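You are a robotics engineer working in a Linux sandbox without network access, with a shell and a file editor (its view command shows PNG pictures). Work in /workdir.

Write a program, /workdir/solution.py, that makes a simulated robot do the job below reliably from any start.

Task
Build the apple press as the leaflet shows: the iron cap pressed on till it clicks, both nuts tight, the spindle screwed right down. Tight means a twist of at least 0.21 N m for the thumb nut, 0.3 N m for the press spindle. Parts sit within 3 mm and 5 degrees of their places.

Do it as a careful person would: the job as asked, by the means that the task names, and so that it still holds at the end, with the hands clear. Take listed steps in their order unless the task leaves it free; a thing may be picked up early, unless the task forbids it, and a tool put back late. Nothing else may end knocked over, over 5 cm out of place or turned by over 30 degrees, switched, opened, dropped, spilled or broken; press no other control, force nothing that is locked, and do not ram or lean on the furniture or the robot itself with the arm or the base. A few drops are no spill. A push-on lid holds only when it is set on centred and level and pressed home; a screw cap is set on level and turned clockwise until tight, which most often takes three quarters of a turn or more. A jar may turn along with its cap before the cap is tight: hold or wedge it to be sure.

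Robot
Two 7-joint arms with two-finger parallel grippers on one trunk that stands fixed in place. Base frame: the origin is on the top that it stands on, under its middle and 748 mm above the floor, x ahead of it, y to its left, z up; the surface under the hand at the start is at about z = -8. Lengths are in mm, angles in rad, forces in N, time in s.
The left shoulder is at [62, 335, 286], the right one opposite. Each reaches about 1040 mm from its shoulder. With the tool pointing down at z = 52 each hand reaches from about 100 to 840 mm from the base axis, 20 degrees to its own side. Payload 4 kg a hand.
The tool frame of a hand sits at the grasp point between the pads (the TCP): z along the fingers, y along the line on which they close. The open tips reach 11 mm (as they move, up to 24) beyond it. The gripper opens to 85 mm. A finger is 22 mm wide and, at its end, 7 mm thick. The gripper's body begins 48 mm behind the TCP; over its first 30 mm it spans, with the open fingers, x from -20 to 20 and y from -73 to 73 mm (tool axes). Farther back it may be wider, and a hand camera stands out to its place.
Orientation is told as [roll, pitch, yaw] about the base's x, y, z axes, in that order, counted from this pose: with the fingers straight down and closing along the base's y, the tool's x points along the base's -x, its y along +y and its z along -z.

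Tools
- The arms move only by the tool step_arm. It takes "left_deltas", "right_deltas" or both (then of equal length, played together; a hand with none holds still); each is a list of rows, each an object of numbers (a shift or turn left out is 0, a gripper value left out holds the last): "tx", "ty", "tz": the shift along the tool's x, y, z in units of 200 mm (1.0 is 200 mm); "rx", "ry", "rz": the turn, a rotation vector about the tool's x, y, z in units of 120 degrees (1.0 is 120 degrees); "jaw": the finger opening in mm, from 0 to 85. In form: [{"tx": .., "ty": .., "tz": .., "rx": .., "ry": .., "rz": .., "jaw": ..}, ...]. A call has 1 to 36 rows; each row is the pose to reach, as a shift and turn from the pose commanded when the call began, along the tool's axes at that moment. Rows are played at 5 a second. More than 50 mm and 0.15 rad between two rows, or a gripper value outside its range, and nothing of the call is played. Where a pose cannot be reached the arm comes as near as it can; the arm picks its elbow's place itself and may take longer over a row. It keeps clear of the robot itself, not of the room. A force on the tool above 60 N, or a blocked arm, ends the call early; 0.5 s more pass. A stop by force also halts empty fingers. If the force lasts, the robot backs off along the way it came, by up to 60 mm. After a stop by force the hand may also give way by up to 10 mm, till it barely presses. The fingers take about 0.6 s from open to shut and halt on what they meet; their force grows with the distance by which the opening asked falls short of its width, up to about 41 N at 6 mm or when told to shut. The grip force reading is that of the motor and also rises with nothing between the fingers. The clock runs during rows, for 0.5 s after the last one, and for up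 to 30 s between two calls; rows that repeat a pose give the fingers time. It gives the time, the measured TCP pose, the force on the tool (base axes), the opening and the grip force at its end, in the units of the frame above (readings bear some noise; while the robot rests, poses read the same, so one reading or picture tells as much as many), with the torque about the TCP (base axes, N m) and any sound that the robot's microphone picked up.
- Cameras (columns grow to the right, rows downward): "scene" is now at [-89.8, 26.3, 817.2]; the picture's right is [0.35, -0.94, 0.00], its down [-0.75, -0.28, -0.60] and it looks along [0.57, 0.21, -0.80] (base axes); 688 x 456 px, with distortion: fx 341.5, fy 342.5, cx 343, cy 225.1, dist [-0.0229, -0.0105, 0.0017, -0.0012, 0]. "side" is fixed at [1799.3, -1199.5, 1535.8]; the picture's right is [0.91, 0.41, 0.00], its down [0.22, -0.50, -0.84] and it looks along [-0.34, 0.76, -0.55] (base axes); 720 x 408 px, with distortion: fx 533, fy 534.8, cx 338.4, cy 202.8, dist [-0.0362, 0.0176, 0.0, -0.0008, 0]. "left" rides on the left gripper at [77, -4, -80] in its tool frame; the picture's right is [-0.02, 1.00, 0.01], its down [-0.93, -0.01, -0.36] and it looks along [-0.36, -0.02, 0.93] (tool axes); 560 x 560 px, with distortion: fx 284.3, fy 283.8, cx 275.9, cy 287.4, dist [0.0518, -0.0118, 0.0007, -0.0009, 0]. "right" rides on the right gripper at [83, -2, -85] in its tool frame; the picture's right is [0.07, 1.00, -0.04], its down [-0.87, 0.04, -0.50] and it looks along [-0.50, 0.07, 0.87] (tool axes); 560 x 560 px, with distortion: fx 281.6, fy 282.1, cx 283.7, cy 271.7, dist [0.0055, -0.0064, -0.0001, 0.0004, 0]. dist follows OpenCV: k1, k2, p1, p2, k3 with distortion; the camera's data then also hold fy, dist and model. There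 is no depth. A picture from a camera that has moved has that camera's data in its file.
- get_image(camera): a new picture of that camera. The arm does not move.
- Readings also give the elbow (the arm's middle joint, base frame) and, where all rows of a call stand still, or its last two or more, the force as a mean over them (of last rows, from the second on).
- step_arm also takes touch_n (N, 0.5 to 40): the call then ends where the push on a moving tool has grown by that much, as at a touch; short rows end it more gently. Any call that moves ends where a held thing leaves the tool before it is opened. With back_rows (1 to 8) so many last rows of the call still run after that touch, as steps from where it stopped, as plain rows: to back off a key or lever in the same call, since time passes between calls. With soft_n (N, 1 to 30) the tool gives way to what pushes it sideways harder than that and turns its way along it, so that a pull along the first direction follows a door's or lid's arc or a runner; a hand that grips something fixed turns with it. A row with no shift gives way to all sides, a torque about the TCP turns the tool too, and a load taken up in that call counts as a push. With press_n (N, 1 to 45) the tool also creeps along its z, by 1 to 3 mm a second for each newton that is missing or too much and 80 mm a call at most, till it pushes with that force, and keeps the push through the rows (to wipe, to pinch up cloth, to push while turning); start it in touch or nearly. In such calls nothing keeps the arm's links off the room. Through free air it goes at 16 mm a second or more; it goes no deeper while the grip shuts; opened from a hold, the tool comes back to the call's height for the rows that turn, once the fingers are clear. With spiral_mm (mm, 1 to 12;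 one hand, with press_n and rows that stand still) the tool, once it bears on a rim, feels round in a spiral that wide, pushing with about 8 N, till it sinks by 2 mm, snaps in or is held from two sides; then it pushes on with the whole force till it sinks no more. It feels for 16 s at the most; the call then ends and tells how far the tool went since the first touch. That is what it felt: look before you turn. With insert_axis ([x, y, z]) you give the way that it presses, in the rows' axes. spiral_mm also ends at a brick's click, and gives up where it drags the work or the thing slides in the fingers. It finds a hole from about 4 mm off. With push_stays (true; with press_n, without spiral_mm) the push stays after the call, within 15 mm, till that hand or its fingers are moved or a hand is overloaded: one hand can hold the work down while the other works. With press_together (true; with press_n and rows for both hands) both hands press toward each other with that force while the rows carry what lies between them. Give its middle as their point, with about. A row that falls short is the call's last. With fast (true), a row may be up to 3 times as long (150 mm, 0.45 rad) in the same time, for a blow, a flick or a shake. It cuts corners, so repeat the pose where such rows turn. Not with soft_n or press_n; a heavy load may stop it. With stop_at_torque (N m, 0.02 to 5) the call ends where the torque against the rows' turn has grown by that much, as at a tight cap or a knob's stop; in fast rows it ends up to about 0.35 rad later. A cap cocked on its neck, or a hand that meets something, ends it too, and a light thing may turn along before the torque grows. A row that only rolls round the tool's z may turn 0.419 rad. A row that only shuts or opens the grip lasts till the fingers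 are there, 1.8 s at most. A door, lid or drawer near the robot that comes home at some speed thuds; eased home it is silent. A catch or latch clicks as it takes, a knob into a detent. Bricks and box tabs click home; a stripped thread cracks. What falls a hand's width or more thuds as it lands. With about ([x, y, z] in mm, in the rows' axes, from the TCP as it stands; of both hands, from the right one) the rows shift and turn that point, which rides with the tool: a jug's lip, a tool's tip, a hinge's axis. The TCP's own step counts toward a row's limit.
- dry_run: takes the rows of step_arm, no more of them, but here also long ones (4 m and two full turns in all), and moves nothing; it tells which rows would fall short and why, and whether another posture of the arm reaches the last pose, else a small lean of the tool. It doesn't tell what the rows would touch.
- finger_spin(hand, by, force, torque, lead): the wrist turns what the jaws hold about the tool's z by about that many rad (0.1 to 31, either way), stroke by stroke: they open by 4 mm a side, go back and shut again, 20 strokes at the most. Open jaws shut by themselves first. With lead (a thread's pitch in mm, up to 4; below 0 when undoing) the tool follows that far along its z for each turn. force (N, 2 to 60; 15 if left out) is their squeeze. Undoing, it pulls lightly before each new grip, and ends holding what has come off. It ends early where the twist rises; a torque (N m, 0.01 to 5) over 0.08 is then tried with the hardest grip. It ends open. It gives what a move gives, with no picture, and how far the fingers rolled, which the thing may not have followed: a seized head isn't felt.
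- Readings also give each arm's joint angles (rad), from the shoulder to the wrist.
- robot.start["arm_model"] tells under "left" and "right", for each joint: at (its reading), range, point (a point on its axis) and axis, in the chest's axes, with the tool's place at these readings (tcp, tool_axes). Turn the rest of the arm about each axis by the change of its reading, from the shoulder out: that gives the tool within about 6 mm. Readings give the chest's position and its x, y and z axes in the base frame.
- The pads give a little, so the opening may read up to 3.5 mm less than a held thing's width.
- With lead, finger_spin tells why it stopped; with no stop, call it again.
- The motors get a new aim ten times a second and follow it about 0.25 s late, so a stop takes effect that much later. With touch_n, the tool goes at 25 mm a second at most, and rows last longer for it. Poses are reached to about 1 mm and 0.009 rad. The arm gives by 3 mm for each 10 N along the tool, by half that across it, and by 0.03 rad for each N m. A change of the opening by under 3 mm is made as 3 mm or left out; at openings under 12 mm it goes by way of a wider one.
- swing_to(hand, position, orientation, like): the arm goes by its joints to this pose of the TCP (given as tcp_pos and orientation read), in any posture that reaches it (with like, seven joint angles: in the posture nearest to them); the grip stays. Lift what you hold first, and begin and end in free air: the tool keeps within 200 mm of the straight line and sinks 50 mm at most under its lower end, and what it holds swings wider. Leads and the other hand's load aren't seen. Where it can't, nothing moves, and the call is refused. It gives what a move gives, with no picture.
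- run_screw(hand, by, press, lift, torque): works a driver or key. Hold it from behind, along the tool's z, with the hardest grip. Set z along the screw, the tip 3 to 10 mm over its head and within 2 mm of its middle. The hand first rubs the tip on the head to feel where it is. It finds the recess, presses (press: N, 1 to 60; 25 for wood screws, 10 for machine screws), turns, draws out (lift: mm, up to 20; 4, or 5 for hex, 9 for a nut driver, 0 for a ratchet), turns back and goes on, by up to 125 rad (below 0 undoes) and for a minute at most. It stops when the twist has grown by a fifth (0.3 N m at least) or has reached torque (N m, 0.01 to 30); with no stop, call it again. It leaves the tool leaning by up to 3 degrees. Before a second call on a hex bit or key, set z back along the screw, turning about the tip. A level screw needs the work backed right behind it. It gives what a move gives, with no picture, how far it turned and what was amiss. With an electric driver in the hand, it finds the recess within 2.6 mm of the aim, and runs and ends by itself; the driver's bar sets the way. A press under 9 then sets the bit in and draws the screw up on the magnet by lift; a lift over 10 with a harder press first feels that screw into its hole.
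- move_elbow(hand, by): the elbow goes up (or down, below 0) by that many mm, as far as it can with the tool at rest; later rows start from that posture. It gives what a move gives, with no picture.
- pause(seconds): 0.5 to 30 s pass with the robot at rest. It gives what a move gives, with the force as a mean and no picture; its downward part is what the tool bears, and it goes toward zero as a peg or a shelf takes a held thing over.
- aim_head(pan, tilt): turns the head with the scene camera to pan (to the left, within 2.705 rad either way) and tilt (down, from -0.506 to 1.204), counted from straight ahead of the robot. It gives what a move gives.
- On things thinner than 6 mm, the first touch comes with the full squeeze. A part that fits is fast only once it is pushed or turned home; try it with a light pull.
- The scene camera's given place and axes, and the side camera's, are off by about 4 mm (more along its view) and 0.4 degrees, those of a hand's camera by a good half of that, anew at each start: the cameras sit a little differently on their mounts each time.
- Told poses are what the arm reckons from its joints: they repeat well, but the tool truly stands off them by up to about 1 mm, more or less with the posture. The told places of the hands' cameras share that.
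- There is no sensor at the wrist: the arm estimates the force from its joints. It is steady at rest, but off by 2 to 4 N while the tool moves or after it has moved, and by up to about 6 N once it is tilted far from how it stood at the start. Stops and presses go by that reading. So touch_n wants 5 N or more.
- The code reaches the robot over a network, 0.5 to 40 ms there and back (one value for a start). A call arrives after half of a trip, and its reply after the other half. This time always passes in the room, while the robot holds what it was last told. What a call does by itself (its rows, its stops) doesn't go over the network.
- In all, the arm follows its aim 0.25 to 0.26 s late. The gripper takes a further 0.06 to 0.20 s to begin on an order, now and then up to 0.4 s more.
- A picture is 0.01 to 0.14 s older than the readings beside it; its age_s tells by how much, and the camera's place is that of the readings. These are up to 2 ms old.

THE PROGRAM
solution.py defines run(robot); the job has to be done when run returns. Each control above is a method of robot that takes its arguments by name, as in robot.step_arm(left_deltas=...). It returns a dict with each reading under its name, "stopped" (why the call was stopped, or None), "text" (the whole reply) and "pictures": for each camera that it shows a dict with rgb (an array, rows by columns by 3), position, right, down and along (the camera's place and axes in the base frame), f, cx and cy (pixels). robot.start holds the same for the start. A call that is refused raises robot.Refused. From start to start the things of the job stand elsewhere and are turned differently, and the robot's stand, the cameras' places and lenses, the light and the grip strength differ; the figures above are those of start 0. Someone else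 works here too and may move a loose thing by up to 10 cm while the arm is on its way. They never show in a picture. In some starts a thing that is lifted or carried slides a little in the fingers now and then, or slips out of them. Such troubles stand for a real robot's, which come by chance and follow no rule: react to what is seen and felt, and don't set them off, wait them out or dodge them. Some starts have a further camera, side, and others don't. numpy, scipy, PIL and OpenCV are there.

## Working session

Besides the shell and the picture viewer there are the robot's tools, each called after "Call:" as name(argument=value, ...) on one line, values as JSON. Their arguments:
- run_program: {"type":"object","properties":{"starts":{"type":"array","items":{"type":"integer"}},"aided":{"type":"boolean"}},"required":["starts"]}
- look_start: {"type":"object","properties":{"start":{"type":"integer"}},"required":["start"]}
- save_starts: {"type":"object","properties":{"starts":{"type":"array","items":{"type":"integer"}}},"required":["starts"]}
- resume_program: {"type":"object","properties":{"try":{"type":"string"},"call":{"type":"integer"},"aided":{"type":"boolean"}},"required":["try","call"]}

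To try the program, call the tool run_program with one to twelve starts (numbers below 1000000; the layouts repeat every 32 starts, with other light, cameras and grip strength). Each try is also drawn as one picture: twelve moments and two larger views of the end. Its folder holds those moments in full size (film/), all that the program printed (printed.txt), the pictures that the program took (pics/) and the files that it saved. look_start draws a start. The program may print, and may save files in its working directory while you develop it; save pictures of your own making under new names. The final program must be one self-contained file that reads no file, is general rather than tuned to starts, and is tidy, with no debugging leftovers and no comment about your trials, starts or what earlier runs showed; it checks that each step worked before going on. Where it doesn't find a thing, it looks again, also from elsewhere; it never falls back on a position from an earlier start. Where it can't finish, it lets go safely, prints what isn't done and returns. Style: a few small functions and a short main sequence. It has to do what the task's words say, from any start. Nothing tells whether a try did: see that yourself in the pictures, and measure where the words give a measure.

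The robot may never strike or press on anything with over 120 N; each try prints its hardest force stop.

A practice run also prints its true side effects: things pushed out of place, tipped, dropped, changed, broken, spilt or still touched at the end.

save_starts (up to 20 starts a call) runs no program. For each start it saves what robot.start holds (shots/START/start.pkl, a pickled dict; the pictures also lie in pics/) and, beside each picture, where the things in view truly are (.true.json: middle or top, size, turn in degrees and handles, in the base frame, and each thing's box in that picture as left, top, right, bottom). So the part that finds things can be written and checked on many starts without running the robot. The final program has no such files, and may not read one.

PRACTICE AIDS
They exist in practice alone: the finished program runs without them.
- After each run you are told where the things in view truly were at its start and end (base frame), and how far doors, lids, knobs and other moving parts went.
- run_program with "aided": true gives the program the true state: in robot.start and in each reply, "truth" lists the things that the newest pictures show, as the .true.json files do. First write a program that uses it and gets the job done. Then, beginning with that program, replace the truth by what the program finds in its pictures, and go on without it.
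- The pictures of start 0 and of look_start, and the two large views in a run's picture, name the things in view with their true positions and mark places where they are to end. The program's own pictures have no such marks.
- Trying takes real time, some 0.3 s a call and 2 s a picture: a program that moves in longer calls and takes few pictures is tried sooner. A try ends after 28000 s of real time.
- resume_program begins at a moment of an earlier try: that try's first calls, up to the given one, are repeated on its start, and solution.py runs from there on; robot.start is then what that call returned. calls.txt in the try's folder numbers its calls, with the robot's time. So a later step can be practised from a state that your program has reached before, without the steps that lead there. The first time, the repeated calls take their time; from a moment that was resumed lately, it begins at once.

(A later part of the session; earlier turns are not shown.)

```bash
cd /workdir && ls && wc -l src/*.py && cat build.sh && cat src/a_geometry.py src/b_models.py
```

```text
__pycache__
build.sh
dev
pics
runs
shots
solution.py
src
src_025
src_old1
src_old2
src_old3
start0
view
  181 src/a_geometry.py
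  158 src/b_models.py
  206 src/c_vision.py
  207 src/d_arm.py
  172 src/e1_bench.py
   96 src/e1b_fallen.py
  114 src/e2_search.py
  102 src/e3_survey.py
  126 src/f1_planning.py
  235 src/f2_handling.py
  108 src/g_main.py
 1705 total
#!/bin/bash
cd /workdir; cat src/*.py "$@" > solution.py; python3 -m py_compile solution.py
"""Builds the apple press with two arms and their hand cameras.

Every part is a small model of boxes and tubes.  The models' edges are fitted to
the pictures to find the parts, on the table and in the fingers, and the same
models tell which grips and ways are free.  Lengths are in mm, angles in rad.
"""
import copy
import itertools
import re
from collections import namedtuple
from functools import lru_cache

import cv2
import numpy as np
from numpy.linalg import inv, norm
from scipy.optimize import linprog
from scipy.spatial.transform import Rotation

X, Y, Z = np.eye(3)
PI = np.pi
DEG = PI / 180


class Failed(Exception):
    """A step did not work."""


# ---------------------------------------------------------------- geometry

def unit(v):
    return v / np.maximum(norm(v, axis=-1, keepdims=True), 1e-9)


def shift(x=0.0, y=0.0, z=0.0):
    pose = np.eye(4)
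    pose[:3, 3] = x, y, z
    return pose


def turn(rotvec):
    pose = np.eye(4)
    pose[:3, :3] = cv2.Rodrigues(np.asarray(rotvec, float))[0]
    return pose


def frame(origin, z, x):
    """The pose with this z axis whose x axis is as near to x as it can be."""
    z = unit(np.asarray(z, float))
    y = unit(np.cross(z, x))
    pose = shift(*origin)
    pose[:3, :3] = np.c_[np.cross(y, z), y, z]
    return pose


def carry(pose, points):
    return np.asarray(points) @ pose[:3, :3].T + pose[:3, 3]


def nudged(pose, step):
    """The pose shifted by step[:3] and turned on the spot by step[3:6]."""
    new = turn(step[3:6]) @ pose
    new[:3, 3] = pose[:3, 3] + step[:3]
    return new


def between(a, b):
    """The step that nudges pose a into pose b."""
    return np.r_[b[:3, 3] - a[:3, 3], Rotation.from_matrix(b[:3, :3] @ a[:3, :3].T).as_rotvec()]


def line(a, b):
    """Rows of (point, direction) along a straight edge."""
    a, b = np.asarray(a, float), np.asarray(b, float)
    count = int(np.clip(norm(b - a) / 3, 2, 20))
    along = (np.arange(count)[:, None] + 0.8) / (count + 0.6)
    return np.hstack([a + (b - a) * along, np.tile(unit(b - a), (count, 1))])


def loop(corners):
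    return np.vstack([line(a, b) for a, b in zip(corners, np.roll(corners, 1, 0))])


def oblong(x, y, z):
    return np.array([(x, y, z), (-x, y, z), (-x, -y, z), (x, -y, z)])


def circle(radius, z):
    a = np.linspace(0, 2 * PI, int(np.clip(2.5 * radius, 16, 72)), endpoint=False)
    return np.c_[radius * np.cos(a), radius * np.sin(a), z + 0 * a, -np.sin(a), np.cos(a), 0 * a]


def carry_edges(pose, edges):
    return np.hstack([carry(pose, edges[:, :3]), edges[:, 3:] @ pose[:3, :3].T])


class Shape:
    """Boxes and tubes (pose, half sizes, bore; a box has a bore below 0) with their sharp edges."""

    def __init__(self, poses, half, bore, edges):
        self.poses, self.half, self.bore, self.edges = map(np.asarray, (poses, half, bore, edges))

    def at(self, pose, scale=1.0):
        poses = self.poses.copy()
        poses[:, :3, 3] *= scale
        edges = carry_edges(pose, self.edges * np.repeat([scale, 1], 3))
        return Shape(pose @ poses, self.half * scale, self.bore * scale, edges)

    def local(self, points):
        return (np.atleast_2d(points) - self.poses[:, None, :3, 3]) @ self.poses[:, :3, :3]

    def outline(self, eye):
        """The sharp edges, and the flanks of the tubes as they show from the eye."""
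        edges = [self.edges]
        for pose, half, bore, (seen,) in zip(self.poses, self.half, self.bore, self.local(eye)):
            if bore >= 0 and norm(seen[:2]) > 1.2 * half[0]:
                for side in (-1, 1):
                    a = np.arctan2(seen[1], seen[0]) + side * np.arccos(half[0] / norm(seen[:2]))
                    flank = half * (np.cos(a), np.sin(a), 1)
                    edges.append(line(*carry(pose, [flank * (1, 1, -1), flank])))
        return np.vstack(edges)

    def hides(self, points, eye):
        """Which of the points the eye cannot see for this shape."""
        p = self.local(points)
        d = self.local(eye) - p + 1e-7
        half, bore = self.half[:, None] - 0.25, self.bore[:, None]
        ends = (-half - p) / d, (half - p) / d
        enter, leave = np.minimum(*ends).max(2).clip(0), np.maximum(*ends).min(2).clip(None, 1)
        a, b, c = ((u[..., :2] * v[..., :2]).sum(2) for u, v in ((d, d), (p, d), (p, p)))
        outer, inner = (np.sqrt(np.maximum(b * b - a * (c - r * r), 0)) for r in (half[..., 0], bore + 0.25))
        enter = np.where(bore < 0, enter, np.maximum(enter, (-b - outer) / a))
        leave = np.where(bore < 0, leave, np.minimum(leave, (-b + outer) / a))
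        in_bore = (bore > 0) & (enter > (-b - inner) / a) & (leave < (-b + inner) / a)
        return ((enter < leave) & ~in_bore).any(0)

    def distance(self, points):
        """How far each point is from the shape; below 0 inside it."""
        p = np.abs(self.local(points))
        out = p - self.half[:, None]
        tubes = self.bore >= 0
        radius, bore = np.hypot(p[tubes, :, 0], p[tubes, :, 1]), self.bore[tubes, None]
        out[tubes, :, 0] = radius - self.half[tubes, :1]
        out[tubes, :, 1] = np.where(bore > 0, bore - radius, -np.inf)
        return (norm(out.clip(0), axis=2) + out.max(2).clip(None, 0)).min(0)


def join(*shapes, edges=None):
    poses, half, bore, own = (np.concatenate([getattr(s, name) for s in shapes])
                              for name in ("poses", "half", "bore", "edges"))
    return Shape(poses, half, bore, own if edges is None else np.vstack(edges))


def box(size, middle=(0, 0, 0)):
    x, y, z = half = np.divide(size, 2)
    top, foot = oblong(x, y, z), oblong(x, y, -z)
    edges = np.vstack([loop(top), loop(foot), *map(line, top, foot)])
    return Shape([np.eye(4)], [half], [-1.0], edges).at(shift(*middle))


def tube(radius, low, high, bore=0.0):
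    z = (high - low) / 2
    edges = np.vstack([circle(r, end) for r in (radius, bore) if r for end in (z, -z)])
    return Shape([np.eye(4)], [(radius, radius, z)], [bore], edges).at(shift(z=low + z))


def gap(a, b, far=40.0):
    """The least distance between two shapes, or far if it is more than that."""
    least = far
    for solid, other in ((a, b), (b, a)):
        points = other.edges[:, :3]
        middle, extent = solid.poses[:, :3, 3], (np.abs(solid.poses[:, :3, :3]) @ solid.half[..., None])[..., 0]
        low, high = middle - extent - far, middle + extent + far
        points = points[((points > low.min(0)) & (points < high.max(0))).all(1)]
        if len(points):
            near = ((low < points.max(0)) & (high > points.min(0))).all(1)
            if near.any():
                part = Shape(solid.poses[near], solid.half[near], solid.bore[near], ())
                least = min(least, part.distance(points).min())
    return least


# ---------------------------------------------------------------- models
# The press's frame lies on the board under its middle: x to the spout, the posts along y.
# All measures are at size 1; the kit's true size is measured on the press.

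FLOOR, RIM, SOCKET, GROOVE = 28, 48, 54, 88
POST, SHOULDER, STUD_TOP = 96, 174, 202
BOARD_THICKNESS = 12


def press_shape():
    corners = (np.arange(10) + 0.5) * PI / 5
    decagon = np.c_[np.cos(corners), np.sin(corners), 0 * corners] / np.cos(PI / 10)
    socket = loop(oblong(4.75, 13.25, RIM) + SOCKET * X)
    bowl = np.vstack([circle(85.9, 44), circle(82.8, 44)])
    posts = [tube(*size).at(shift(y=y)) for y in (POST, -POST)
             for size in ((7, 30, SHOULDER), (4, SHOULDER, STUD_TOP))]
    guides = [box((17.5, 8.8, 26), (86.8, y, RIM - 13)) for y in (17.3, -17.3)]
    edges = [loop(decagon * r + RIM * Z) for r in (45.9, 62.1)]
    edges += [carry_edges(turn(Z * k * PI / 5), socket) for k in range(10)]
    edges += [bowl[bowl[:, 0] < 79], *(p.edges for p in posts), *(g.edges[g.edges[:, 2] > RIM - 1] for g in guides)]
    return join(tube(86, 22, 44, 82.8), tube(83, 22, FLOOR), tube(62, FLOOR, RIM, 47), *posts, *guides,
                box((30, 226, 16), (0, 0, 22)), box((30, 40, 12), (95, 0, 28)), edges=edges)


def stave_shape():
    body, core = box((25.8, 9, 111), (0, 0, 57.5)), box((21.8, 5, 115), (0, 0, 57.5))
    return join(body, core, edges=[body.edges, *(loop(oblong(10.9, 2.5, z)) for z in (0, 115))])


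def beam_shape():
    bar, bush = box((225, 29.6, 14), (0, 0, 7)), tube(14, 14, 22, 6.2)
    holes = [carry_edges(shift(x=x), circle(4.5, z)) for x in (POST, -POST) for z in (0, 14)]
    return join(bar, bush, edges=[bar.edges, bush.edges, *holes])


def spindle_shape():
    handle = tube(6.15, -43.2, 43.2).at(shift(z=76.2) @ turn(Y * PI / 2))
    return join(tube(10.8, 64, 85.5), tube(5.6, 0, 64), handle)


def tip_reach(opening):
    """How far the finger tips stand beyond the TCP."""
    return np.sqrt(57.15 ** 2 - (opening / 2 - 5.5) ** 2) - 32.8


def finger_shape(opening):
    y, z = opening / 2, tip_reach(opening)

    def link(a, b, width, thickness):
        a, b = np.r_[0, a], np.r_[0, b]
        return box((width, thickness, norm(b - a) + 10)).at(frame((a + b) / 2, b - a, X))

    return join(box((22, 6.8, 37.5), (0, y + 3.4, z - 18.75)), box((16, 6, 36), (0, y + 9.6, z - 23.5)),
                link((y + 7, z - 45), (y + 26, z - 51), 27, 12), link((y + 7, z - 47), (13, -80), 39, 12),
                link((y + 26, z - 49), (55 + y / 8, -60 - y * 0.65), 27, 13))


@lru_cache(maxsize=200)
def hand_shape(opening):
    finger = finger_shape(opening)
    hand = join(finger, finger.at(turn(Z * PI)), box((32, 50, 54), (0, 0, -75)), box((32, 76, 40), (0, 0, -83)),
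                tube(39, -200, -99), tube(50, -360, -200), box((24, 40, 42), (-47, 0, -101)),
                box((44, 40, 40), (85, -3, -98)), box((50, 96, 70), (60, 0, -143)))
    return join(hand, edges=[hand.edges[::3]])


PRESS = press_shape()
BOARD = box((338, 792, BOARD_THICKNESS), (34, 2, -BOARD_THICKNESS / 2))
TABLE = box((3000, 3000, 40), (0, 0, -BOARD_THICKNESS - 20))
HOLDERS = {
    "sieve": [box((16, 46, 16), (160, 115, 8))],
    "stave": [box((23, 40, 18), (x, -171.5 - 46 * k, 9)) for k in range(5) for x in (65, -40)],
    "spindle": [tube(20, 0, 30, 6.7).at(shift(65, 325))],
}
FIXTURES = join(*itertools.chain(*HOLDERS.values()))
SHAPES = {
    "sieve": box((33, 4, 44), (0, 0, 22)),
    "ring": tube(45, 0, 8.8, 17.8),
    "stave": stave_shape(),
    "hoop": join(tube(65.5, 0, 17, 62), tube(65, 14, 17, 50.8),
                 edges=[circle(65.5, 0), circle(65.5, 17), circle(50.8, 17), circle(50.8, 14)]),
    "plunger": join(tube(45, 0, 16), tube(14, 16, 116)),
    "cap": tube(17.9, 0, 14.6),
    "beam": beam_shape(),
    "nut": join(tube(14.7, 4, 14, 4), tube(9, 0, 4, 4)),
    "spindle": spindle_shape(),
}
COUNTS = {"stave": 10, "nut": 2}
OBLONG = ("sieve", "stave", "beam", "spindle")
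REVERSIBLE = ("stave", "ring")

# A thread's pitch, how far the part goes down on it, its tight twist, and the turn after which the part grips alike.
Thread = namedtuple("Thread", "pitch length tight period")
THREADS = {"nut": Thread(1.25, 8, 0.21, PI / 6), "spindle": Thread(5, 22, 0.3, PI)}

# How a part can rest, as turns from the way it stands in the press.
RESTS = {"sieve": [0 * X, X * PI / 2], "ring": [0 * X], "stave": [0 * X, X * PI / 2, Y * PI / 2], "hoop": [0 * X],
         "plunger": [0 * X, X * 1.87], "cap": [0 * X, X * PI / 2], "beam": [0 * X, X * PI / 2],
         "nut": [0 * X, X * PI / 2, X * PI], "spindle": [0 * X, X * 1.49]}

# Brightness, redness and yellowness beside the board's, in the order in which the parts are looked for.
TINTS = {"hoop": (0.11, -0.07, -0.18), "beam": (-0.3, 0.54, -0.2), "ring": (0.36, -0.12, -0.23),
         "plunger": (-0.05, 0.13, 0.15), "stave": (-0.36, 0.21, 0.11), "cap": (-0.72, -0.08, -0.24),
         "nut": (-0.26, 0.15, 0.62), "spindle": (0.03, -0.06, -0.18), "sieve": (0.05, -0.06, -0.18)}

ROUND, FACES, EDGES = np.arange(20) * PI / 10, (0, PI), (PI / 2, -PI / 2)


def round_axis(height, headings, radius=0):
    return [turn(Z * heading) @ shift(0, radius, height) for heading in headings]


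# Where a part can be pinched: the places, with y across the fingers, the width there,
# how far the tips must at least reach beyond the place, and how awkward the pinch is.
PINCHES = {
    "sieve": [(round_axis(40, FACES), 4, 5, 0), (round_axis(36, EDGES), 33, -10, 2),
              (round_axis(27, EDGES), 33, -10, 2.3), (round_axis(10, EDGES), 33, 0, 4),
              ([shift(z=22) @ turn(X * side) for side in EDGES], 44, 0, 5)],
    "ring": [(round_axis(12.5, ROUND), 0, 8, 0), (round_axis(5, ROUND, 29.5), 31, 0, 1)],
    "stave": [(round_axis(105, FACES), 9, 0, 0), (round_axis(102, EDGES), 25.8, -7, 2),
              *((round_axis(z, FACES), 9, 0, 5 - z / 30) for z in (85, 70, 55)),
              *((round_axis(z, EDGES), 25.8, -7, 5 - z / 30) for z in (85, 70, 55))],
    "hoop": [(round_axis(17, ROUND, 57.5), 16, 5, 0)],
    "plunger": [(round_axis(102, ROUND), 28, 5, 0), (round_axis(70, ROUND), 28, 5, 1)],
    "cap": [(round_axis(12.5, ROUND), 35.8, 3, 0), (round_axis(7.3, ROUND), 35.8, 0, 2)],
    "beam": [(round_axis(12.5, FACES), 29.6, 3, 0),
             ([turn(Z * side) @ shift(x, 0, 10.5) for x in (25, -25) for side in FACES], 29.6, 3, 3),
             ([shift(x, 0, 7) @ turn(X * side) for x in (30, -30) for side in EDGES], 14, 5, 3)],
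    "nut": [(round_axis(13.5, ROUND), 29, 5, 0), (round_axis(7, ROUND), 29, 0, 2)],
    "spindle": [(round_axis(78, FACES), 21.8, 5, 0),
                (round_axis(50, np.add.outer(EDGES, (0, 0.1, -0.1, 0.35, -0.35)).ravel()), 11.5, 4, 1),
                ([shift(x, 0, 76.2) @ turn(X * (side + lean))
                  for x in (25, -25) for side in EDGES for lean in (0.08, -0.08)], 11.5, 4, 3)],
}
Grip = namedtuple("Grip", "pose width free shut cost")


def depths(tilt):
    """How far the tips may reach beyond the place; fingers that come aslant may take a flat thing by their corners."""
    sine, cosine = abs(np.sin(tilt)), abs(np.cos(tilt))
    return 10, 8, 7, 6, 5, 4, 3, 1.2, *((corner - 11 * cosine) / sine for corner in (3, 1.2) if 0.7 < sine < 0.99)


@lru_cache(maxsize=None)
def grips(kind, size):
    """The ways to hold a part.  A pinch of width 0 spreads the fingers in a hole instead."""
    found = []
    for places, width, bite, cost in PINCHES[kind]:
        width *= size
        tilts = np.r_[-165:181:15, -85, 85] * DEG if width else [0]
        openings = (width, width + 17, 0) if width else (0, 0, 19)
        for place, tilt in itertools.product(places, tilts):
            pose = shift(*place[:3, 3] * (size - 1)) @ place @ turn(X * PI) @ turn(Y * tilt)
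            found += [Grip(pose @ shift(z=depth - tip_reach(width)), *openings, cost + (10 - depth) / 3)
                      for depth in depths(tilt) if depth >= bite]
    return found
```

```bash
cd /workdir && cat src/c_vision.py src/d_arm.py
```

```text
# ---------------------------------------------------------------- fitting models to pictures

class View:
    """An undistorted picture with its camera's pose and the hand that blocks a part of it."""

    def __init__(self, picture, mount_error=np.eye(4), hand=None):
        self.focal = np.array([picture["f"], picture.get("fy", picture["f"])])
        self.centre = np.array([picture["cx"], picture["cy"]])
        self.size = np.array(picture["rgb"].shape[1::-1])
        lens = np.r_[np.c_[np.diag(self.focal), self.centre], [Z]]
        maps = cv2.initUndistortRectifyMap(lens, np.array(picture.get("dist", [0.0] * 5)), None, lens,
                                           tuple(self.size), cv2.CV_32FC1)
        image = cv2.remap(picture["rgb"].astype(np.float32), *maps, cv2.INTER_CUBIC, borderMode=cv2.BORDER_REPLICATE)
        self.image = cv2.GaussianBlur(image, (0, 0), 0.7)
        self.pose = frame(picture["position"], picture["along"], picture["right"]) @ mount_error
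        self.hand = hand and Shape(hand.poses[:12], hand.half[:12] + 1.5, hand.bore[:12], hand.edges)

    @property
    def eye(self):
        return self.pose[:3, 3]

    def pixels(self, points):
        p = (points - self.eye) @ self.pose[:3, :3]
        return self.centre + self.focal * p[..., :2] / np.maximum(p[..., 2:], 1e-3)

    def shows(self, points, *blockers):
        pixels = self.pixels(points)
        shown = ((pixels > 10) & (pixels < self.size - 11)).all(1)
        for shape in (self.hand, *blockers):
            if shape is not None and shown.any():
                shown[shown] = ~shape.hides(points[shown], self.eye)
        return shown

    def edges_of(self, shape, blockers=None):
        edges = shape.outline(self.eye)
        return edges[self.shows(edges[:, :3], shape, blockers)]


def sample(image, pixels, how=cv2.INTER_LINEAR):
    return cv2.remap(image, pixels.astype(np.float32), None, how, borderMode=cv2.BORDER_REPLICATE)


def grain(image, blur):
    """Per pixel, the direction of the edges nearby as a complex number of twice their angle, 0 to 1 long."""
    gx, gy = (cv2.Scharr(image, -1, *order, scale=1 / 32) for order in ((1, 0), (0, 1)))
    xx, yy, xy = ((a * b).sum(2) for a, b in ((gx, gx), (gy, gy), (gx, gy)))
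    field = np.dstack([yy - xx, -2 * xy]) / (xx + yy + 30)[..., None]
    return cv2.GaussianBlur(field, (0, 0), blur)


def edge_matches(view, edges, reach):
    """For each edge point: the pixels that it moves across its edge per mm, and the picture's edges there."""
    points = edges[:, :3]
    pixels = view.pixels(points)
    along = unit(view.pixels(points + edges[:, 3:] * 0.1) - pixels)
    across = along[:, ::-1] * (1, -1)
    slopes = np.stack([((view.pixels(points + axis * 0.1) - pixels) * across).sum(1) * 10 for axis in (X, Y, Z)], 1)
    steps = np.arange(-reach - 1, reach + 1.1, 0.5)
    probes = pixels[:, None] + across[:, None] * steps[:, None]
    left, middle, right = (sample(view.image, probes + along[:, None] * k, cv2.INTER_CUBIC) for k in (-1, 0, 1))
    profile = (left + middle + right) / 3
    rise, skew = norm(profile[:, 2:] - profile[:, :-2], axis=2), norm(right - left, axis=2)[:, 2:-2] / 2
    before, peak, after = rise[:, :-2], rise[:, 1:-1], rise[:, 2:]
    offsets = steps[2:-2] + (0.25 * (after - before) / np.maximum(2 * peak - before - after, 1e-6)).clip(-1, 1)
    strength = ((peak > before) & (peak >= after)) * peak ** 2 / (peak ** 2 + 8 * skew ** 2 + 30)
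    return slopes, offsets, strength


def best_step(slopes, offsets, strength, so_far, reach):
    """The change of the unknowns, in units of their spread, that lays the model's edges on the picture's."""
    step = np.zeros(slopes.shape[1])
    for blur in np.geomspace(reach / 2, reach / 4, 8):
        weight = strength * np.exp(-0.5 * ((offsets - (slopes @ step)[:, None]) / blur) ** 2)
        weight /= (weight.sum(1, keepdims=True) + 0.3) * 4 * blur ** 2
        step = np.linalg.solve(slopes.T @ (slopes * weight.sum(1)[:, None]) + np.eye(len(step)),
                               slopes.T @ (weight * offsets).sum(1) - so_far)
    return step


def twist_slopes(slopes, points, pivot):
    """The slopes for a shift along and a turn about the pivot's axes."""
    return np.hstack([slopes @ pivot[:3, :3], np.cross(points - pivot[:3, 3], slopes) @ pivot[:3, :3]])


def about(pivot, step):
    return pivot @ nudged(np.eye(4), step) @ inv(pivot)


def fit(shape, pose, views, spread, blockers=None, pivot=None, reaches=(5, 3, 2)):
    """The pose near this one that suits the views best; spread tells how far it may be off at the pivot."""
    pivot = shift(*pose[:3, 3]) if pivot is None else pivot
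    spread, so_far = np.asarray(spread, float), np.zeros(6)
    for reach in reaches:
        placed, rows = shape.at(about(pivot, so_far * spread) @ pose), []
        for view in views:
            edges = view.edges_of(placed, blockers)
            if len(edges):
                slopes, offsets, strength = edge_matches(view, edges, reach)
                rows.append((twist_slopes(slopes, edges[:, :3], pivot) * spread, offsets, strength))
        if rows:
            so_far += best_step(*map(np.vstack, zip(*rows)), so_far, reach)
    return about(pivot, so_far * spread) @ pose


def support(shape, views, blockers=None):
    """The share of the shape's visible edge points that the views bear out, and their number."""
    found = [np.zeros(0)]
    for view in views:
        edges = view.edges_of(shape, blockers)
        if len(edges):
            slopes, offsets, strength = edge_matches(view, edges, 3)
            slack = np.hypot(0.7, 0.5 * norm(slopes, axis=1))[:, None]
            found.append((strength * np.exp(-0.5 * (offsets / slack) ** 2)).max(1))
    found = np.concatenate(found)
    return found.sum() / (len(found) + 5), len(found)


def best_fit(shape, poses, views, spread, blockers, pivot=None, trust=0.05):
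    """The support and pose of the best of the fits from these poses; the others have to beat the first by trust."""
    fits = [fit(shape, pose, views, spread, blockers, pivot, (4, 2)) for pose in poses]
    scores = [support(shape.at(pose), views, blockers)[0] + trust * (pose is fits[0]) for pose in fits]
    pose = fit(shape, fits[np.argmax(scores)], views, spread, blockers, pivot, (3, 2))
    return support(shape.at(pose), views, blockers)[0], pose


def calibrate(pose, size, views, doubt, reaches=(8, 6, 4, 3, 2, 2)):
    """Fits the press's pose and size with the error of the camera's mount; doubt is in mm, across and upward."""
    across, upward = doubt
    spread = np.r_[across, across, upward, 0, 0, across / 200, across / 400, 2, 2, 4, 0.005, 0.005, 0.005]
    so_far, error = np.zeros(13), np.eye(4)
    for reach in reaches:
        rows = []
        for view in views:
            edges = view.edges_of(PRESS.at(pose, size))
            slopes, offsets, strength = edge_matches(view, edges, reach)
            points = edges[:, :3]
            slopes = np.c_[twist_slopes(slopes, points, shift(*pose[:3, 3])),
                           (slopes * (points - pose[:3, 3])).sum(1), -twist_slopes(slopes, points, view.pose)]
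            rows.append((slopes * spread, offsets, strength))
        step = best_step(*map(np.vstack, zip(*rows)), so_far, reach)
        so_far += step
        step *= spread
        pose, size, change = nudged(pose, step), size * (1 + step[6]), nudged(np.eye(4), step[7:])
        error = error @ change
        for view in views:
            view.pose = view.pose @ change
    return pose, size, error


def plane_grid(area, half, cell):
    xs, ys = (np.arange(-h, h + 0.1, cell) for h in half)
    return carry(area, np.dstack([*np.meshgrid(xs, ys), np.zeros((len(ys), len(xs)))]))


def grain_on(grid, views):
    """The edge directions that the views agree on in the plane of the grid."""
    total, count = 0, 0
    for view in views:
        coarse = grid[::4, ::4]
        shown = view.shows(coarse.reshape(-1, 3)).reshape(coarse.shape[:2]).astype(np.float32)
        shown = cv2.resize(shown, grid.shape[1::-1])[..., None]
        total = total + grain(sample(view.image, view.pixels(grid)), 0.8) * shown
        count = count + shown
    return total / (count + 0.7)


def candidates(shape, views, area, half, headings, most, cell=1.5):
    """The scores and poses in the area where the shape's outline from above shows best in the views."""
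    above = 1e5 * Z + (3, 2, 0)
    edges = shape.outline(above)
    edges = edges[~shape.hides(edges[:, :3], above) & (np.abs(edges[:, 5]) < 0.5)]
    covered = (norm(edges[:, None, :2] - edges[:, :2], axis=2) < 1) & (edges[:, None, 2] < edges[:, 2] - 1)
    edges = edges[~covered.any(1)]
    levels = np.round((edges[:, 2] - edges[:, 2].max()) / 10)
    grid = plane_grid(area, half, cell)
    fields = {level: grain_on(grid + Z * edges[levels == level, 2].mean(), views) for level in np.unique(levels)}
    radius = int(norm(edges[:, :2], axis=1).max() / cell) + 2
    scores = np.zeros((len(headings), *grid.shape[:2]), np.float32)
    for score, heading in zip(scores, headings):
        for level, field in fields.items():
            turned = carry_edges(turn(Z * heading), edges[levels == level])
            columns, rows = (np.round(turned[:, :2] / cell).astype(int) + radius).T
            angles = 2 * np.arctan2(turned[:, 4], turned[:, 3])
            for channel, weights in enumerate((np.cos(angles), np.sin(angles))):
                kernel = np.zeros((2 * radius + 1,) * 2, np.float32)
                np.add.at(kernel, (rows, columns), weights / len(edges))
                score += cv2.filter2D(field[..., channel], -1, kernel, borderType=cv2.BORDER_CONSTANT)
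    best = scores.max(0)
    peaks = np.argwhere(best == cv2.dilate(best, np.ones((7, 7), np.uint8)))
    peaks = peaks[np.argsort(-best[tuple(peaks.T)])[:most]]
    return [(best[r, c], frame(grid[r, c], Z, area[:3, 0]) @ turn(Z * headings[scores[:, r, c].argmax()]))
            for r, c in peaks]


def greenest_spot(views):
    """Where the views show the most of the press's dark green over the table."""
    grid = plane_grid(shift(500, 0, 40), (400, 650), 5)
    total = 0
    for view in views:
        shown = view.shows(grid.reshape(-1, 3)).reshape(grid.shape[:2])
        red, green, blue = np.log(sample(view.image, view.pixels(grid)).clip(0) + 8).transpose(2, 0, 1)
        total = total + np.minimum(green - red + 0.05, blue - red + 0.2).clip(0, 0.3) * (green > blue) * shown
    total = cv2.blur(total, (25, 25))
    return grid[np.unravel_index(total.argmax(), total.shape)]


# ---------------------------------------------------------------- arms

UPPER_ARM, FOREARM, HAND = 421.0, 314.4, 309.6


class Arm:
    """One arm.  A stance is its wrist's radius, bearing and height, the tool's axis and the wrist's roll."""

    def __init__(self, robot, side):
        self.robot, self.side = robot, side
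        joints = robot.start["arm_model"][side]["point"]
        self.shoulder = np.r_[joints[0][:2], joints[1][2]] + robot.start["chest position"]
        self.mount_error, self.heard_click = np.eye(4), False
        self.note(robot.start)
        self.jaw = min(self.opening, 85)
        self.mount = inv(self.pose) @ View(robot.start["pictures"][side]).pose

    def note(self, reply):
        read = {name: np.array(reply[f"{self.side}_{name}"])
                for name in ("tcp_pos", "orientation", "force", "torque", "opening", "elbow")}
        self.pose = shift(*read["tcp_pos"])
        self.pose[:3, :3] = Rotation.from_euler("xyz", read["orientation"]).as_matrix() * (-1, 1, -1)
        self.force, self.torque, self.elbow = read["force"], read["torque"], read["elbow"]
        self.opening, self.reply = float(read["opening"]), reply
        self.heard_click |= bool(re.search("heard.*(snap|click)", reply["text"]))
        return reply

    def is_at(self, pose, slack):
        off = between(self.pose, pose)
        return max(norm(off[:3]), 170 * norm(off[3:])) < slack

    def rows(self, poses):
        steps = (between(np.eye(4), inv(self.pose) @ pose) / np.repeat([200, 120 * DEG], 3) for pose in poses)
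        return [dict(zip(("tx", "ty", "tz", "rx", "ry", "rz"), step.tolist()), jaw=float(self.jaw)) for step in steps]

    def play(self, poses, **options):
        for first in range(0, len(poses), 36):
            batch = poses[first:first + 36]
            self.note(self.robot.step_arm(**{f"{self.side}_deltas": self.rows(batch)}, **options))
            if self.reply["stopped"] or not self.is_at(batch[-1], 12):
                break
        return self.reply

    def slide(self, goal, pace=20.0, **options):
        """Moves straight to the goal, by pace mm a row."""
        step = between(self.pose, goal)
        count = int(max(norm(step[:3]), 330 * norm(step[3:])) / pace) + 1
        return self.play([nudged(self.pose, step * (k + 1) / count) for k in range(count)], **options)

    def lift(self, height, pace=20.0, **options):
        return self.slide(shift(z=height) @ self.pose, pace, **options)

    def creep(self, hold, place, heights):
        """Brings what it holds down toward the place in steps, each of which makes up for what it was off by."""
        self.slide(shift(z=heights[0]) @ place @ inv(hold))
        for height in heights[1:]:
            off = between(self.pose @ hold, shift(z=height) @ place)
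            self.slide(nudged(self.pose @ hold, off * (0.7, 0.7, 1, 0, 0, 0.7)) @ inv(hold))

    def roll(self, angle, pitch=0.0, **options):
        """Turns the hand clockwise about its own axis, along a thread of this pitch.  Returns the twist on it."""
        angles = np.linspace(0, angle, int(abs(angle) / (0.14 if pitch else 0.2)) + 2)[1:]
        self.play([self.pose @ turn(Z * a) @ shift(z=a * pitch / (2 * PI)) for a in angles], **options)
        return self.torque[2]

    def set_jaw(self, opening):
        self.jaw = np.clip(opening, 0, 85)
        self.play([self.pose])

    def press(self, force, rows=4, **options):
        """Bears straight down with this force."""
        return self.play([self.pose] * rows, press_n=force, **options)

    def view(self):
        picture = self.robot.get_image(camera=self.side)["pictures"][self.side]
        return View(picture, self.mount_error, hand_shape(self.opening).at(self.pose))

    def elbow_for(self, wrist):
        span = norm(wrist - self.shoulder)
        ahead = unit(wrist - self.shoulder)
        along = (UPPER_ARM ** 2 - FOREARM ** 2 + span ** 2) / (2 * span)
        return self.shoulder + ahead * along + unit(Z - ahead * ahead[2]) * np.sqrt(max(UPPER_ARM ** 2 - along ** 2, 0))

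    def unrolled(self, wrist, axis):
        """The tool's pose with the last joint in the middle of its range."""
        return frame(wrist + HAND * axis, axis, wrist - self.elbow_for(wrist))

    def stance(self, pose):
        axis = pose[:3, 2]
        wrist = pose[:3, 3] - HAND * axis
        x, y = (wrist - self.shoulder)[:2]
        rolled = pose[:3, 0] @ self.unrolled(wrist, axis)[:3, :3]
        bearing = np.arctan2(y, x)
        return np.r_[np.hypot(x, y), bearing, wrist[2], axis @ turn(Z * bearing)[:3, :3],
                     np.arctan2(rolled[1], rolled[0])]

    def pose_at(self, stance):
        swung = turn(Z * stance[1])[:3, :3]
        wrist = self.shoulder * (1, 1, 0) + swung[:, 0] * stance[0] + Z * stance[2]
        return self.unrolled(wrist, swung @ unit(stance[3:6])) @ turn(Z * stance[6])

    def leeway(self, stance):
        """About how many mm the stance is from the end of the arm's reach; below 0 beyond it."""
        wrist = self.shoulder * (1, 1, 0) + (stance[0], 0, stance[2])
        span, forearm, axis = norm(wrist - self.shoulder), unit(wrist - self.elbow_for(wrist)), unit(stance[3:6])
        bend, hinge = np.arccos(np.clip(forearm @ axis, -1, 1)), unit(np.cross(forearm, axis))
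        return min(728 - span, span - 265, stance[0] - 190,
                   200 * min(2.0 - bend, bend - 0.3, hinge[1] + 0.3, 2.9 - abs(stance[6])))

    def reaches(self, pose):
        return self.leeway(self.stance(pose)) > 0

    def clearance(self, pose, body, room):
        """How near the body at this pose, or the arm behind it, comes to the room."""
        wrist = carry(pose, -HAND * Z)
        elbow = self.elbow_for(wrist)
        links = np.vstack([np.linspace(self.shoulder, elbow, 16)[4:], np.linspace(elbow, wrist, 10)])
        return min(gap(body.at(pose), room), room.distance(links).min() - 45)

    def raised(self, stance, height):
        """The stance with the TCP at least this high, drawn in or out as far as the reach asks."""
        stance = stance + np.eye(7)[2] * max(0, height - self.pose_at(stance)[2, 3])
        while self.leeway(stance) < 0 and abs(stance[0] - 380) > 10:
            stance[0] += 10 * np.sign(380 - stance[0])
        return stance

    def leg(self, a, b, pace):
        """Stances from a to b, in steps that move no point of the hand by much more than pace."""
        turned = abs(b[1] - a[1]) + abs(b[6] - a[6]) + 2 * norm(b[3:6] - a[3:6])
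        length = norm((b - a)[:3] * (1, max(a[0], b[0]), 1)) + 130 * turned
        return np.linspace(a, b, int(length / pace) + 2)

    def leg_is_free(self, a, b, body, room, need):
        stances, k = self.leg(a, b, 4), 0
        while k < len(stances):
            clear = self.clearance(self.pose_at(stances[k]), body, room)
            if clear < need or self.leeway(stances[k]) < min(self.leeway(a), self.leeway(b), 0) - 4:
                return False
            k += max(2, int((clear - need / 2) / 4))
        return True

    def way_up(self, pose, height, body, room):
        """Stances that lead from the pose up to the height: straight, or after a step up, back or aside."""
        start, clear = self.stance(pose), self.clearance(pose, body, room)
        need = min(14, 0.6 * clear, clear - 1)
        for length, direction in ((0, Z), *itertools.product((50, 100, 160), (Z, -pose[:3, 2], X, -X, Y, -Y))):
            step = self.stance(shift(*length * direction) @ pose)
            way = [start, step, self.raised(step, height)]
            if (self.leeway(step) >= min(self.leeway(start), 0)
                    and all(self.leg_is_free(a, b, body, room, need) for a, b in zip(way, way[1:]))):
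                return way
        return None

    def route(self, goal, body, room, hazards):
        """The corners of a free way up, across and down to the goal; if it can be, across above the hazards."""
        ends, lowest = (self.pose, goal), min(self.pose[2, 3], goal[2, 3])
        heights = np.arange(lowest, max(lowest + 1, 470), 25)
        for across, height in itertools.product(((join(room, hazards), 18), (room, 6)), heights):
            if self.leg_is_free(*(self.raised(self.stance(end), height) for end in ends), body, *across):
                up, down = (self.way_up(end, height, body, room) for end in ends)
                if up and down and self.leg_is_free(up[-1], down[-1], body, *across):
                    return up + down[::-1]
        raise Failed("no free way for the arm")

    def follow(self, corners, **options):
        """Goes through the corners with the elbow kept on top, and tells whether it got to the last."""
        poses = [self.pose]
        for a, b in zip(corners, corners[1:]):
            if not np.allclose(a, b) or b is corners[-1]:
                fine = [self.pose_at(stance) for stance in self.leg(a, b, 2)]
                for pose in fine:
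                    step, left = between(poses[-1], pose), norm(pose[:3, 3] - fine[-1][:3, 3])
                    if norm(step[:3]) > min(44, 12 + left) or norm(step[3:]) > 0.113:
                        poses.append(pose)
                poses.append(fine[-1])
        tilted = np.cumsum(norm(np.diff(np.array(poses)[:, :3, 2], axis=0), axis=1)) // 0.35
        for stretch in np.split(np.array(poses[1:]), np.flatnonzero(np.diff(tilted)) + 1):
            if self.play(stretch, **options)["stopped"]:
                raise Failed(self.reply["stopped"])
            if not self.is_at(stretch[-1], 12):
                return False
            if not self.is_at(stretch[-1], 3):
                self.slide(stretch[-1])
            self.raise_elbow()
            if not self.is_at(stretch[-1], 3.5):
                return False
        return True

    def raise_elbow(self):
        sag = self.elbow_for(carry(self.pose, -HAND * Z))[2] - self.elbow[2]
        if sag > 15:
            self.note(self.robot.move_elbow(hand=self.side, by=float(sag)))
            sag2 = self.elbow_for(carry(self.pose, -HAND * Z))[2] - self.elbow[2]
            if sag > 50 or sag2 > 15: log("elbow", round(sag), round(sag2), *extra(self.reply))

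    def straighten(self):
        """Goes up into a posture with the elbow on top and the wrist in the middle of its range."""
        if self.pose[2, 3] < 370:
            self.lift(370 - self.pose[2, 3], 40)
        bearing = self.stance(self.pose)[1]
        pose = self.pose_at(np.r_[400, bearing, 700, -Z, 0])
        angles = Rotation.from_matrix(pose[:3, :3] * (-1, 1, -1)).as_euler("xyz")
        like = [float(-np.sign(self.shoulder[1]) * bearing), 0.3, 0, 1.3, 0, 1.5, 0]
        self.note(self.robot.swing_to(hand=self.side, position=pose[:3, 3].tolist(), orientation=angles.tolist(),
                                      like=like))
```

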